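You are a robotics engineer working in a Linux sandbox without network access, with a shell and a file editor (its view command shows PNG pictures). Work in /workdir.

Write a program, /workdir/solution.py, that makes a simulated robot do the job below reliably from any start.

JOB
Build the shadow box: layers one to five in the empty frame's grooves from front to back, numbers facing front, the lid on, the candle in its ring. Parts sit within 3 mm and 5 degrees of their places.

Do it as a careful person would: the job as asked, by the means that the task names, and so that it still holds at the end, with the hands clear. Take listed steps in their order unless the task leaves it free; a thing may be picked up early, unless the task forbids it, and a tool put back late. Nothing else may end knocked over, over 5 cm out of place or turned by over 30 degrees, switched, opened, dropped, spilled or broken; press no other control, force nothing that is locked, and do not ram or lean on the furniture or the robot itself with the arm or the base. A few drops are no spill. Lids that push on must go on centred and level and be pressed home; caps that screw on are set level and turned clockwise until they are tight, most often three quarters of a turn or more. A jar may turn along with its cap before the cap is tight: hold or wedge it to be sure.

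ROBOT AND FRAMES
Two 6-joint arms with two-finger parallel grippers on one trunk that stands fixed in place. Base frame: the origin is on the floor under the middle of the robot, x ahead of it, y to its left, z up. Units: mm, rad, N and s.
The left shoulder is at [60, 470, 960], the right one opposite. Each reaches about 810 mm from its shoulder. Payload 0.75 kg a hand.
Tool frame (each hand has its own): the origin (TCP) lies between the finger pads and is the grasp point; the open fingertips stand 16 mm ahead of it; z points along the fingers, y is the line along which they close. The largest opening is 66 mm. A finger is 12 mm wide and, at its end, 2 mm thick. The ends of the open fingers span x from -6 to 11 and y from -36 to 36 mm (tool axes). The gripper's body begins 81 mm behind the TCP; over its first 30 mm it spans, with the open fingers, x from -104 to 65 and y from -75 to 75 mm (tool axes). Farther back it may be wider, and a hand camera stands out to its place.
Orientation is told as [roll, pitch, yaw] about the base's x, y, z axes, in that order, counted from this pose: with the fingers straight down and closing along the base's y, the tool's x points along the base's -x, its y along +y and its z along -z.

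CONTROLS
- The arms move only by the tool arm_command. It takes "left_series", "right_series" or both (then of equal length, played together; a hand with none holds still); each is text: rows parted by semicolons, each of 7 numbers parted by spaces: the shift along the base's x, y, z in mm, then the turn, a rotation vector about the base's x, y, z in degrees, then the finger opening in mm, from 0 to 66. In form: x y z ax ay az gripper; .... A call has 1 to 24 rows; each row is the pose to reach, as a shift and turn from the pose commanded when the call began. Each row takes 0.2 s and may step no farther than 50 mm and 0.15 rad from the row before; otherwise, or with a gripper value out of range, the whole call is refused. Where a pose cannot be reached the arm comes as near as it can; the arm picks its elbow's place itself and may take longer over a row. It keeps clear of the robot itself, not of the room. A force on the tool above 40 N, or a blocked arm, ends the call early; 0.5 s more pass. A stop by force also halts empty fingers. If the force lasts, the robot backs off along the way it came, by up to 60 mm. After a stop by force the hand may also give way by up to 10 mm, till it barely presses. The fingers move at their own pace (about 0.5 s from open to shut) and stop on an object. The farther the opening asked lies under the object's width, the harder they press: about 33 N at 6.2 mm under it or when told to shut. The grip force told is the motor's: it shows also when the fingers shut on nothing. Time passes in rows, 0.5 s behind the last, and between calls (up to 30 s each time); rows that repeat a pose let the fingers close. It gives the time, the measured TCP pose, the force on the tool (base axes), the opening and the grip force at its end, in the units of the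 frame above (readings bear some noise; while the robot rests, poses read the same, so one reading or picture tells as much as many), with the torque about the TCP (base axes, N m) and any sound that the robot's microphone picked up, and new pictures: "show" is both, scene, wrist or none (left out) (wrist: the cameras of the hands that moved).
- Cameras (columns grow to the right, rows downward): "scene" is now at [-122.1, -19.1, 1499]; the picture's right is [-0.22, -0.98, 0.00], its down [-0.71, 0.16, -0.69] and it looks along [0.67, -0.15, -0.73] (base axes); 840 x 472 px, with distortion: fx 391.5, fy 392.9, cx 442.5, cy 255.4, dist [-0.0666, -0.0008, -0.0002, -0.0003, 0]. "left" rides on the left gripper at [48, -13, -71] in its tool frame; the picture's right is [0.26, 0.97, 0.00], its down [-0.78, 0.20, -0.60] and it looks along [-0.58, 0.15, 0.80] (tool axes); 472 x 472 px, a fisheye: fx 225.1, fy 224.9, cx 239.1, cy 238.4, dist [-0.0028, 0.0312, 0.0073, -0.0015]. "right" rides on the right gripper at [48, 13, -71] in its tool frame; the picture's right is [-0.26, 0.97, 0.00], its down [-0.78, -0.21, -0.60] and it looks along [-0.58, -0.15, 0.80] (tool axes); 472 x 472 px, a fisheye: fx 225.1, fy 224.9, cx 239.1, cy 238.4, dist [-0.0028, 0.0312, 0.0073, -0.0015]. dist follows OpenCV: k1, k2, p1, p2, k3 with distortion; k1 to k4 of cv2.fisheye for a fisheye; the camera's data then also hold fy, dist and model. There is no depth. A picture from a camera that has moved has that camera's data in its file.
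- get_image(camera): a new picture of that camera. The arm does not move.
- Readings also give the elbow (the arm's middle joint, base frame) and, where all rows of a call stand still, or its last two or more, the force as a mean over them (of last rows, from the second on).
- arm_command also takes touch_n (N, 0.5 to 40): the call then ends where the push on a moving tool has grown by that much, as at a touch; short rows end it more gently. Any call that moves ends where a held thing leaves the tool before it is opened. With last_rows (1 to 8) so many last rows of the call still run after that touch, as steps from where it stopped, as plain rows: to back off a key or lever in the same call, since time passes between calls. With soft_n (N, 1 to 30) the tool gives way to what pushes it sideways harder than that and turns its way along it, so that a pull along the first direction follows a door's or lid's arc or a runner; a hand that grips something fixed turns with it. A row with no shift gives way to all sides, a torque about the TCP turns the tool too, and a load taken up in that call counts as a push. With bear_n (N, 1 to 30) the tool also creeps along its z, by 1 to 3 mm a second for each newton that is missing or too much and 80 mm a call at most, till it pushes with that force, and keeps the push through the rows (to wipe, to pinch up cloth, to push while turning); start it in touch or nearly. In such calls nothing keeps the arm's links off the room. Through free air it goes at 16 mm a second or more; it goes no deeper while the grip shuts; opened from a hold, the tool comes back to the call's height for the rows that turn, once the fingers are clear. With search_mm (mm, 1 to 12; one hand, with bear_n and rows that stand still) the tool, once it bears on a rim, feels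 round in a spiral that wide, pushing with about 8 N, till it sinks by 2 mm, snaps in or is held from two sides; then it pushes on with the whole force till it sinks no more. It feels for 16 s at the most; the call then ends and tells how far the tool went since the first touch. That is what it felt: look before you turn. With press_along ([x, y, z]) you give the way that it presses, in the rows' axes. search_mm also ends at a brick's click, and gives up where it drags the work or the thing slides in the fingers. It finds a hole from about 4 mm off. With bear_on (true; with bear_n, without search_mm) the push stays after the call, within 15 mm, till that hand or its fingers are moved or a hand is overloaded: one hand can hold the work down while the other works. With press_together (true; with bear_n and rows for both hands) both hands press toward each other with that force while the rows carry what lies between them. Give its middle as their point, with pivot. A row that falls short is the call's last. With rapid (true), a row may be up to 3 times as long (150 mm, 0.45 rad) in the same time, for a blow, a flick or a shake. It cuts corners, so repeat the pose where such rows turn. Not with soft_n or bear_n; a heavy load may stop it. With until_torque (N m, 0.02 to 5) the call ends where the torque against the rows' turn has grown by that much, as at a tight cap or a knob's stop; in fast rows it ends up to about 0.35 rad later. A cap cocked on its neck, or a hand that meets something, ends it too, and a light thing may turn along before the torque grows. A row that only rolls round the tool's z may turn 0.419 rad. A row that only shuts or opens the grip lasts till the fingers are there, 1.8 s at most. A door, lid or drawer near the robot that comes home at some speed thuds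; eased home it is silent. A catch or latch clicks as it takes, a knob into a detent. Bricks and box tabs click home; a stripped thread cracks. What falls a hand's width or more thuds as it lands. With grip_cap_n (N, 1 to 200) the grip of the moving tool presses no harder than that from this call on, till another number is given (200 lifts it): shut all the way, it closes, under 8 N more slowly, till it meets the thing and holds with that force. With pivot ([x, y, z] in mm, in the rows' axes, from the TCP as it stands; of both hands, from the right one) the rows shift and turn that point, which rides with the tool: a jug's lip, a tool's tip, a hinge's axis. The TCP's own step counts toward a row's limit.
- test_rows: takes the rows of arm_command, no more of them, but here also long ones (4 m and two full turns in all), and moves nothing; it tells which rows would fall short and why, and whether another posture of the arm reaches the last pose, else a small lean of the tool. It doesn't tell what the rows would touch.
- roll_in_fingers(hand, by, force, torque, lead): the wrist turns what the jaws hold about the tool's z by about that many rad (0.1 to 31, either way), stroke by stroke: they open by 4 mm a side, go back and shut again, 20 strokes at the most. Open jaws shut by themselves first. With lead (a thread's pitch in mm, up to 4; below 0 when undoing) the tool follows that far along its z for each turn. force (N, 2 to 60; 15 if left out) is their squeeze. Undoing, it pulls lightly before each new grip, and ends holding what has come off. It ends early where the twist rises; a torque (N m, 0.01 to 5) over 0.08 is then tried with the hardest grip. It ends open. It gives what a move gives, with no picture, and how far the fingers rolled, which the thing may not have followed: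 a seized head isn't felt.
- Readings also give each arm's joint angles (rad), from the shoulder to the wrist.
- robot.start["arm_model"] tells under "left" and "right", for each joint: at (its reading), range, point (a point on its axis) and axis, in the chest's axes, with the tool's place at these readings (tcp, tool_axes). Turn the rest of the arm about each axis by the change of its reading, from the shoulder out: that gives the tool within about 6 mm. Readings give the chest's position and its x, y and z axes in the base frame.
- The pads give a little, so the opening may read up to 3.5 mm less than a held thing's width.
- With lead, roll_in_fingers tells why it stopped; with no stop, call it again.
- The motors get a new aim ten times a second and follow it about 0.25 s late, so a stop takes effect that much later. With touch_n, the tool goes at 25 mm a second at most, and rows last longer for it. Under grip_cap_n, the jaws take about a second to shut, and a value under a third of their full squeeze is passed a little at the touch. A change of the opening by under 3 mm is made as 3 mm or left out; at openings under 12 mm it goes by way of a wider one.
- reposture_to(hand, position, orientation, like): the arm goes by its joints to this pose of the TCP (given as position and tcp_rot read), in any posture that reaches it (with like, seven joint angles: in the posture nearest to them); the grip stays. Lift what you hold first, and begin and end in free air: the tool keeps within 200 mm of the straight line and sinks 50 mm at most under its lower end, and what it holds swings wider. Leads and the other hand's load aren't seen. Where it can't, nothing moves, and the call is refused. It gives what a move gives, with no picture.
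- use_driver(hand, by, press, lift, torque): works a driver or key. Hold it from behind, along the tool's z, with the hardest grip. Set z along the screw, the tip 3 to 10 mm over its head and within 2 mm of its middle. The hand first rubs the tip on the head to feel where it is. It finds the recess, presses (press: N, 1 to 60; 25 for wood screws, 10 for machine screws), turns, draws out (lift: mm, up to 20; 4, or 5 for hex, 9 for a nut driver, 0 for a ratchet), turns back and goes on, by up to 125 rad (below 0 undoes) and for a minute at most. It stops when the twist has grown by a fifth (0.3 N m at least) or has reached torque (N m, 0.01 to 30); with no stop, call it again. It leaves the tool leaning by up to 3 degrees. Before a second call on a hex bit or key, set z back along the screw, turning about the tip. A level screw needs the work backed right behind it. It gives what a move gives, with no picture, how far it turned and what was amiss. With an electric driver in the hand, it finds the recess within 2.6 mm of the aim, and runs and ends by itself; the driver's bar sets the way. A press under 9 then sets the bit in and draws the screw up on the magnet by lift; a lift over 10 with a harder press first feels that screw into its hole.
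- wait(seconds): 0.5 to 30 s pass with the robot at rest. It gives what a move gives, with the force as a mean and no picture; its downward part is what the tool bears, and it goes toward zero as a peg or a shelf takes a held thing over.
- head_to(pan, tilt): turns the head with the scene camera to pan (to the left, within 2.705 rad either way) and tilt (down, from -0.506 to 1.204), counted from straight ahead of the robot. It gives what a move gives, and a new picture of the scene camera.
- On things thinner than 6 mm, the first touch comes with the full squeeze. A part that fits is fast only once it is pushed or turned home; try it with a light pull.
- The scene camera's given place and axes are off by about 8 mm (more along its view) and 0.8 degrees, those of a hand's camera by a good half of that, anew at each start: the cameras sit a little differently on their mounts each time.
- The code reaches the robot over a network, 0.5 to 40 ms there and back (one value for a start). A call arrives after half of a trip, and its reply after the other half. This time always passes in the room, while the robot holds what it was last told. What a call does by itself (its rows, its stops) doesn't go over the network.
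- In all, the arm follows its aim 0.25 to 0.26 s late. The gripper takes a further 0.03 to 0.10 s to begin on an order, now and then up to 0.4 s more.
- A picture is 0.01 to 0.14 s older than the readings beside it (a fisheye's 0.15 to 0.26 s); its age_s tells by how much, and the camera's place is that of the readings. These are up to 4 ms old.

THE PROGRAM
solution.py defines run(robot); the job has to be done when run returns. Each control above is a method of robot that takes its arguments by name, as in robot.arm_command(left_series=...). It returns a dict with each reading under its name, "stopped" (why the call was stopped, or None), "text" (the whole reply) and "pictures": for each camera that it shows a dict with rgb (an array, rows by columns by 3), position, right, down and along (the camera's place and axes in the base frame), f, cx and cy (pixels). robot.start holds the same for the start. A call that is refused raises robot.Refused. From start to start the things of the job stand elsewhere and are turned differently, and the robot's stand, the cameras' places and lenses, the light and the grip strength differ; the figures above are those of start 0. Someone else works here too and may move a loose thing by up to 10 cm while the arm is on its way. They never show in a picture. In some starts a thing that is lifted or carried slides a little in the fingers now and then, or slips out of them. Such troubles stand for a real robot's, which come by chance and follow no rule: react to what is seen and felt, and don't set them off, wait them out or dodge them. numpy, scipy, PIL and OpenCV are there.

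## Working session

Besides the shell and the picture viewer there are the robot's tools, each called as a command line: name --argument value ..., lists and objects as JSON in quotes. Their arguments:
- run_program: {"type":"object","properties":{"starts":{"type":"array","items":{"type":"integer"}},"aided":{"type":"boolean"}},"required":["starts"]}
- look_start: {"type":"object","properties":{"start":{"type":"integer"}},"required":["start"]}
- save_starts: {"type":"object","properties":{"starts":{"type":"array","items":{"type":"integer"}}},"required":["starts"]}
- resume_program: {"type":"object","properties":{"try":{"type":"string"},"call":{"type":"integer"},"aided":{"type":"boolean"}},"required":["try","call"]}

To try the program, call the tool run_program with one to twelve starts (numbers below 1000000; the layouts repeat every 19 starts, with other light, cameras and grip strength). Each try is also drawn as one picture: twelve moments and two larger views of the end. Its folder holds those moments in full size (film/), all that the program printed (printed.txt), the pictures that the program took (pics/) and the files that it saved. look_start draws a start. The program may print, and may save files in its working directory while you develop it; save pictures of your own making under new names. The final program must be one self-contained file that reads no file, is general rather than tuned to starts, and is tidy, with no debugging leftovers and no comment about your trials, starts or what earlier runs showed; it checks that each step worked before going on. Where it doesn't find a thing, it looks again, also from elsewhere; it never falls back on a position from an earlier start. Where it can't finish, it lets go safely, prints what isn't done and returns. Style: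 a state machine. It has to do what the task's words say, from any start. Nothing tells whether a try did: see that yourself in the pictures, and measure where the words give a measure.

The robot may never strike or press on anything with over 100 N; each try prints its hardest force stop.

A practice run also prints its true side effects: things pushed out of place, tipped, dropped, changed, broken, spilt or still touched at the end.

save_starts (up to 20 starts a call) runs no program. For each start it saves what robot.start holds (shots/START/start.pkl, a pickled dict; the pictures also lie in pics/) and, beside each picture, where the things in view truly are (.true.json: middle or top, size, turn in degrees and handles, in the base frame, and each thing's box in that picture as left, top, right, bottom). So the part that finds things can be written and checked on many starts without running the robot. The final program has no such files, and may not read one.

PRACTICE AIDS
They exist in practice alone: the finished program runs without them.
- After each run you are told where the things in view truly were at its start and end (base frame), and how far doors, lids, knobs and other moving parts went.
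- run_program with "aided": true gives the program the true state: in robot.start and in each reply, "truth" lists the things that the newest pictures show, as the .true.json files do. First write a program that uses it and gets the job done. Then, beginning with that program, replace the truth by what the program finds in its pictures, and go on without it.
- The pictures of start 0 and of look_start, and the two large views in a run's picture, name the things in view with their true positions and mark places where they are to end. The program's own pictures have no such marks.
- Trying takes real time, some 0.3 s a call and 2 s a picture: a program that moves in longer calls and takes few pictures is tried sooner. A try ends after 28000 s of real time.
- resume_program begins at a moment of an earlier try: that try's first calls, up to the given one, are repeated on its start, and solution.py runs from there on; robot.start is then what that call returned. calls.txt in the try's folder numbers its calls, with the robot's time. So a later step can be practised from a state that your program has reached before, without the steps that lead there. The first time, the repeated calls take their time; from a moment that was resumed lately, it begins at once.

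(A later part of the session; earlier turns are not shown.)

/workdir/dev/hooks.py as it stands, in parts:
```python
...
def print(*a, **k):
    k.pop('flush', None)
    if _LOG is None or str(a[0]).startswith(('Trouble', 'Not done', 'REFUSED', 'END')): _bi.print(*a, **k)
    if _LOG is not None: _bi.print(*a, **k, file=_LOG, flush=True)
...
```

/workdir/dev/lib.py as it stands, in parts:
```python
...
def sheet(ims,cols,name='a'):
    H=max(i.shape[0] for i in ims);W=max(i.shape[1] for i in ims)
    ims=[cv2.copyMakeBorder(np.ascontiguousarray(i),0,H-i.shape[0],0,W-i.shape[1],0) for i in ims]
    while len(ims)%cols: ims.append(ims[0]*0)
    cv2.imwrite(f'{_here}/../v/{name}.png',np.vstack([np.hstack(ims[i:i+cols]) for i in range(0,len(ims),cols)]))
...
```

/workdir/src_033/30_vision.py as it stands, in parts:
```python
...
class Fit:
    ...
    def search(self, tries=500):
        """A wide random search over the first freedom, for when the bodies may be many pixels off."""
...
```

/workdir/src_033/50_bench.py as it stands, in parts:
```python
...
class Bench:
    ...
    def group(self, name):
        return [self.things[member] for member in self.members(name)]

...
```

View /workdir/v/a.png

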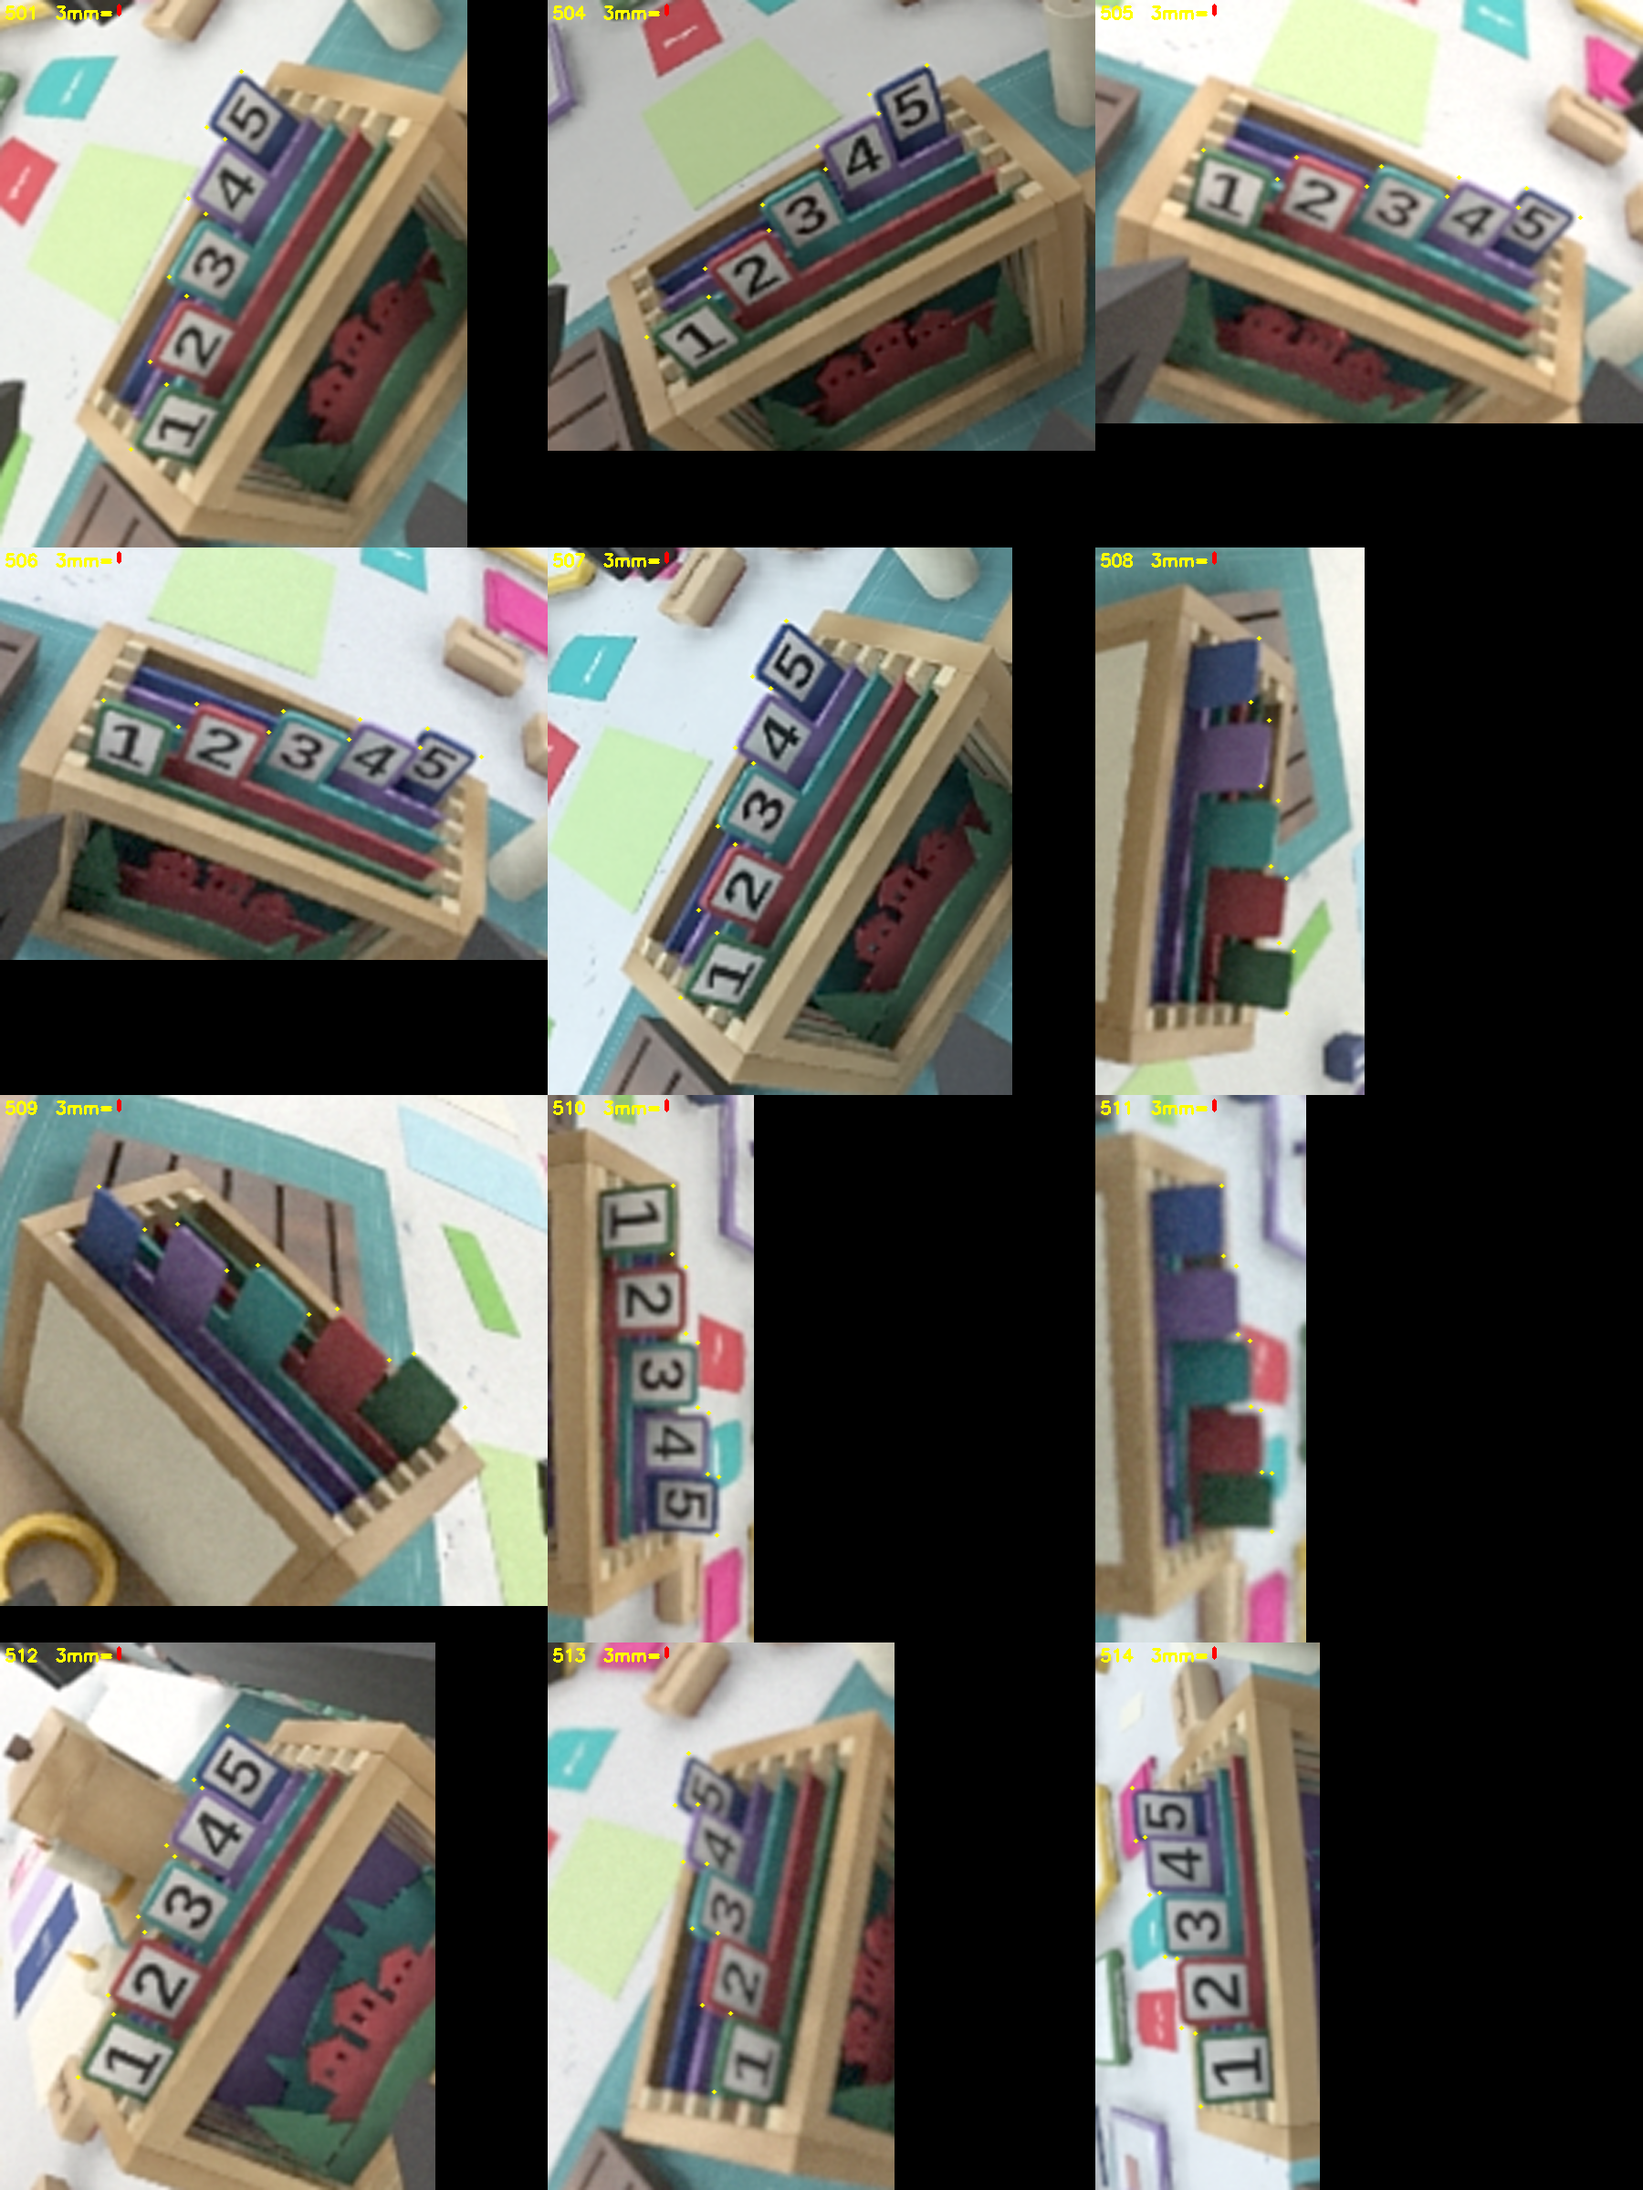

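```bash
cd /workdir/dev && for s in 504 510; do echo "== $s"; grep -B7 -A9 -E "inserted.*align" /tmp/rp_$s.txt | cut -c1-170; done; echo; grep -B16 -A14 set_aside /tmp/rp_510.txt | cut -c1-150; python - <<'EOF'
import re
for s in [501,504,505,506,507,508,509,510,511,512,513,514]:
    part=None; mx={}
    for l in open(f'/tmp/rp_{s}.txt'):
        m=re.match(r'\[\d+ \d+s\] \w+ (\S+)',l)
        if m: part=m.group(1)
        m=re.search(r'hold \[(.*?)\] \[(.*?)\]',l)
        if m:
            r=max(abs(float(x)) for x in m.group(2).split()[:2]); mx[part]=max(mx.get(part,0),r)
    print(s,mx)
EOF
python - <<'EOF'
from lib import *
ims=[]
for s,n in ((508,285),(508,300),(514,297),(514,309)):
    im=cv2.imread(f'/workdir/runs/033_start{s}/pics/{n:03d}_scene.png'); cv2.putText(im,f'{s} {n}',(5,20),0,.7,(0,255,255),2); ims.append(im)
sheet(ims,2)
EOF
```

```text
== 504
[102 37s] align 2
      settle x1 left [ 0.9 -0.4  2.3] Fz 0
   [106] watch q [77, 80, 91] n [287, 182, 238] feet [  1.    1.6 120.7] rot [ 0.4 -0.   0. ] hold [ 0.1  0.1 -0.8] [-0. -0.  0.]
      settle x1 left [-0.8  0.4  1.4] Fz 0
   [109] watch q [72, 79, 93] n [205, 199, 297] feet [  0.1  -0.4 100.2] rot [-0.  -0.2  0.2] hold [-0.3  0.  -0.3] [-0.1 -0.  -0. ]
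[109 40s] insert 2
   [112] watch q [74, 80, 95] n [205, 207, 296] feet [ 1.2  0.7 92.5] rot [-0.  -0.3  0. ] hold [ 0.4  0.  -0.5] [-0.2 -0.2 -0.1]
   inserted to 119.9 [  0.1   2.2 119.9] Fz 0 align
[112 42s] align 2
      settle x1 left [2.  0.1 1.8] Fz 0
   [118] watch q [78, 81, 89] n [287, 180, 269] feet [ -0.    2.1 120.4] rot [ 0.2 -0.1  0.1] hold [ 0.1  0.1 -0.8] [-0.  -0.1  0. ]
      settle x12 left [-0.2 -0.2 -0.2] Fz 0
   [122] watch q [72, 80, 93] n [208, 193, 304] feet [ 0.4 -0.  98.9] rot [-0.2  0.1 -0. ] hold [ 0.2  0.  -0.7] [-0.1 -0.3 -0. ]
[122 48s] insert 2
   [129] watch q [84, 86, 87] n [281, 339, 159] feet [ 0.9 -0.5 57.5] rot [ 0.  -0.3  0.1] hold [ 0.2  0.1 -0.8] [-0.2 -0.2 -0. ]
   inserted to 12.5 [-0.  -0.  12.5] Fz 0 release
[129 50s] release 2
== 510
[233 88s] align 4
      settle x1 left [ 1.3 -1.6  1.8] Fz 0
   [236] watch q [79, 94, 95] n [291, 159, 286] feet [  2.6   2.5 119.7] rot [ 0.5 -0.5  0.3] hold [ 2.1  0.  -1.8] [ 0.  -0.2 -0. ]
      settle x12 left [ 0.   0.2 -1.8] Fz 0
   [243] watch q [75, 94, 81] n [241, 171, 169] feet [-0.3 -0.1 97.3] rot [-0.2  0.3 -0.3] hold [ 2.   0.  -1.1] [ 0.  -0.3 -0. ]
[243 92s] insert 4
   [246] watch q [80, 92, 86] n [227, 178, 149] feet [ 1.2  1.6 92. ] rot [ 0.  -0.4 -0.1] hold [ 2.7  0.1 -1. ] [-0.1 -0.6 -0.1]
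   inserted to 118.7 [  0.1  -0.2 118.7] Fz 0 align
[246 93s] align 4
      settle x1 left [-0.4  0.1  0.7] Fz 0
   [251] watch q [80, 94, 96] n [292, 165, 294] feet [  0.4   0.  119.1] rot [0.2 0.3 0. ] hold [ 2.5  0.1 -1.2] [-0.  -0.6 -0.1]
      settle x1 left [ 0.3 -0.3  0.9] Fz 0
   [255] watch q [80, 94, 88] n [246, 165, 170] feet [ 0.2  0.3 99.9] rot [ 0.1 -0.1  0.1] hold [ 1.8  0.  -1. ] [ 0.1 -0.4 -0. ]
[255 97s] insert 4
   [262] watch q [82, 95, 94] n [225, 191, 108] feet [ 0.1 -0.6 58.6] rot [-0.3  0.2 -0. ] hold [ 1.9  0.  -0.8] [-0.  -0.6  0. ]
   inserted to 13.6 [-0.  -0.  13.6] Fz 0 release
[262 98s] release 4

   reg mat 0.99 sample 0.94 frame 0.97 candle 1.00 holder 1.00 cam [-0.5 -0.1  0.1 -0.  -4.   9.4]
[372 131s] choose candle
   plan right tilt 5 release 0
[372 151s] reach candle
   reg mat 0.84 sample 0.70 candle 0.94 cam [ 0.6 -1.  -0.3  3.8  0.1 -0.4]
   [374] tool-grip [-5.8 -3.3 70.9] [2.2 0.2 0.8]
[374 152s] grasp candle
      settle x1 right [-0.7 -0.8 -0.1] Fz 0
   reg mat 0.95 sample 0.66 candle 0.94 cam [-0.1 -0.1 -0.   0.6 -0.6  0.1]
   [377] tool-grip [-0.4 -0.5 29.5] [-0.1  0.1  0.7]
      settle x1 right [ 0.4  1.3 -0.2] Fz 0
   reg mat 0.91 sample 0.68 candle 0.93 cam [-0.1  0.   0.   0.2 -0.4 -0.1]
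   [379] tool-grip [ 0.5  1.3 -0.3] [ 0.1 -0.4  0.7]
   grip right 0.0 -> 0.7
[379 153s] lift candle
[379 153s] carry candle
[379 153s] set_aside candle
      settle x1 right [-0. -0.  0.] Fz 0
[379 153s] release candle
   grip right 40.0 -> 40.0
[379 153s] check candle
[379 153s] withdraw candle
   grip right 66.0 -> 66.0
[379 153s] survey candle
   reg mat 0.90 sample 0.93 frame 0.97 holder 1.00 cam [-0.5 -0.   0.1 -0.2 -3.3  9. ]
   find candle True [436.1 -90.8 793. ] 176
[392 155s] choose candle
   plan left tilt 40 release 3
[392 168s] reach candle
   reg mat 0.91 sample 0.52 frame 0.71 candle 0.86 cam [-0.2 -0.4 -0.8 -2.8 -8.2 -6.2]
   [395] tool-grip [-4.7  7.7 62.2] [ 3.1 -0.3  1.3]
501 {'1': 12.1, '2': 0.3, '3': 0.3, '4': 4.6, '5': 1.9, 'lid': 0.5, 'candle': 1.5}
504 {'1': 0.2, '2': 0.3, '3': 0.6, '4': 0.3, '5': 10.4, 'lid': 0.3, 'candle': 0.4}
505 {'1': 0.4, '2': 0.3, '3': 0.6, '4': 0.3, '5': 0.9, 'lid': 1.8, 'candle': 1.0}
506 {'1': 0.2, '2': 0.3, '3': 1.0, '4': 0.6, '5': 10.4, 'lid': 1.0, 'candle': 1.8}
507 {'1': 3.9, '2': 4.5, '3': 0.3, '4': 1.9, '5': 0.5, 'lid': 0.3, 'candle': 0.3}
508 {'1': 4.4, '2': 0.1, '3': 1.2, '4': 0.6, '5': 0.6}
509 {'1': 0.1, '2': 0.7, '3': 0.4, '4': 0.3, '5': 0.4, 'lid': 0.3}
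510 {'1': 6.2, '2': 0.3, '3': 0.2, '4': 0.6, '5': 5.1, 'lid': 1.2, 'candle': 2.7}
511 {'1': 0.5, '2': 0.1, '3': 0.6, '4': 0.5, '5': 0.7, 'lid': 5.0}
512 {'1': 0.7, '2': 0.2, '3': 0.5, '4': 0.1, '5': 0.2, 'lid': 1.3}
513 {'1': 1.6, '2': 4.1, '3': 0.8, '4': 0.5, '5': 11.2, 'lid': 1.5, 'candle': 5.2}
514 {'1': 4.3, '2': 0.4, '3': 0.4, '4': 4.5, '5': 4.1}
```

View /workdir/v/a.png

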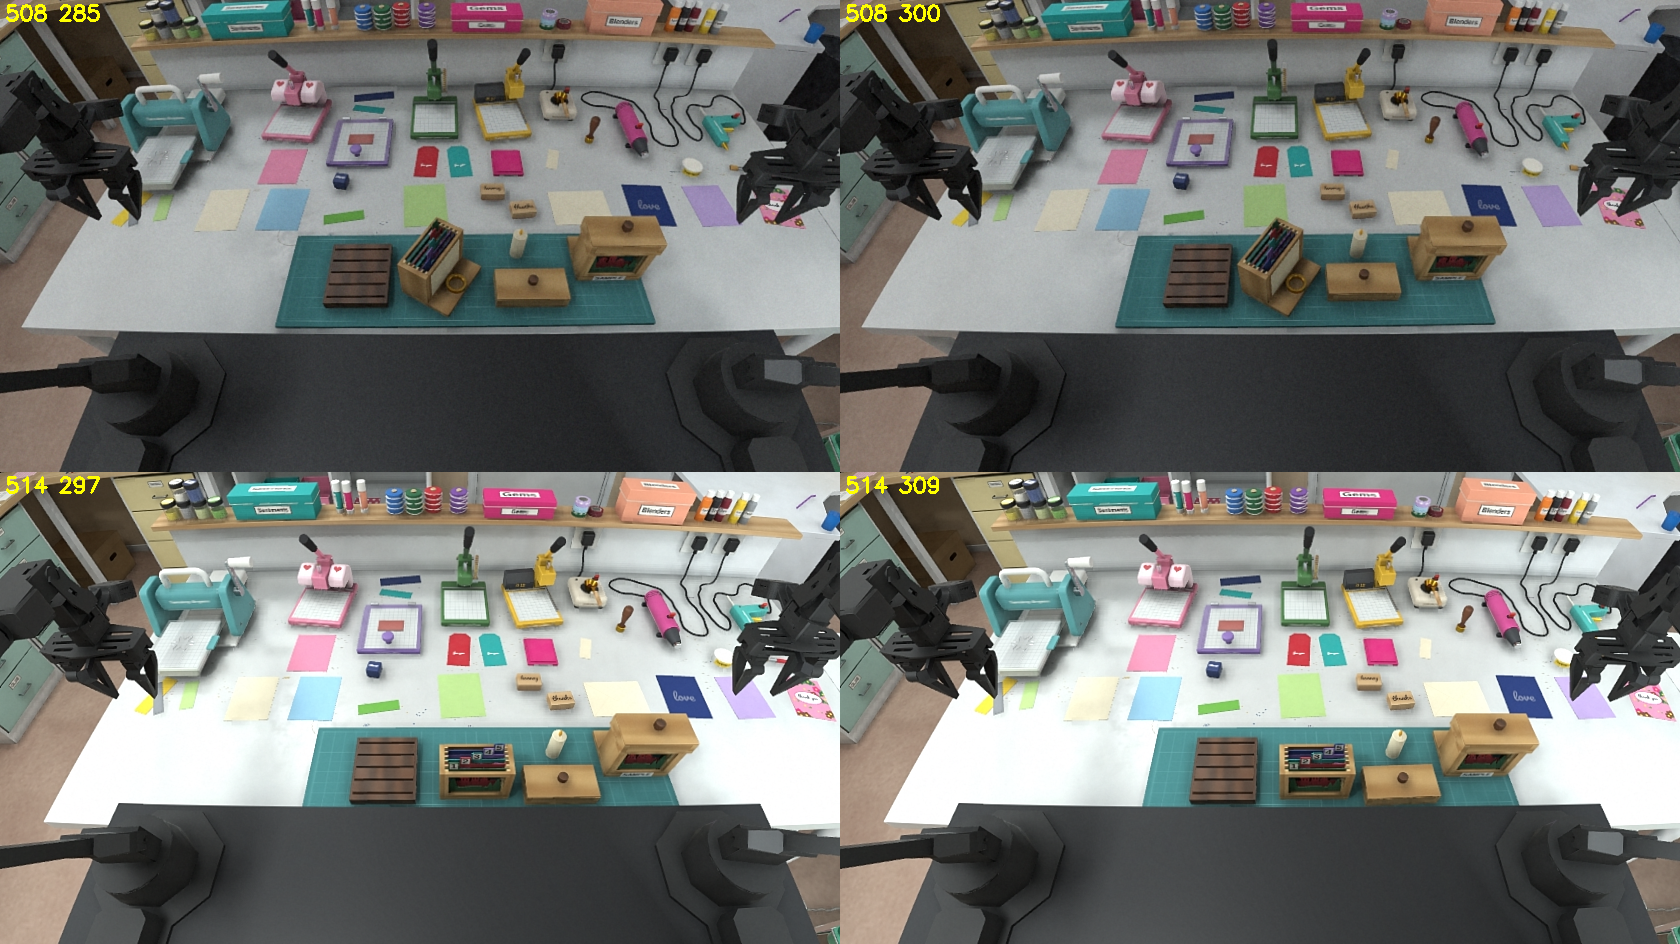

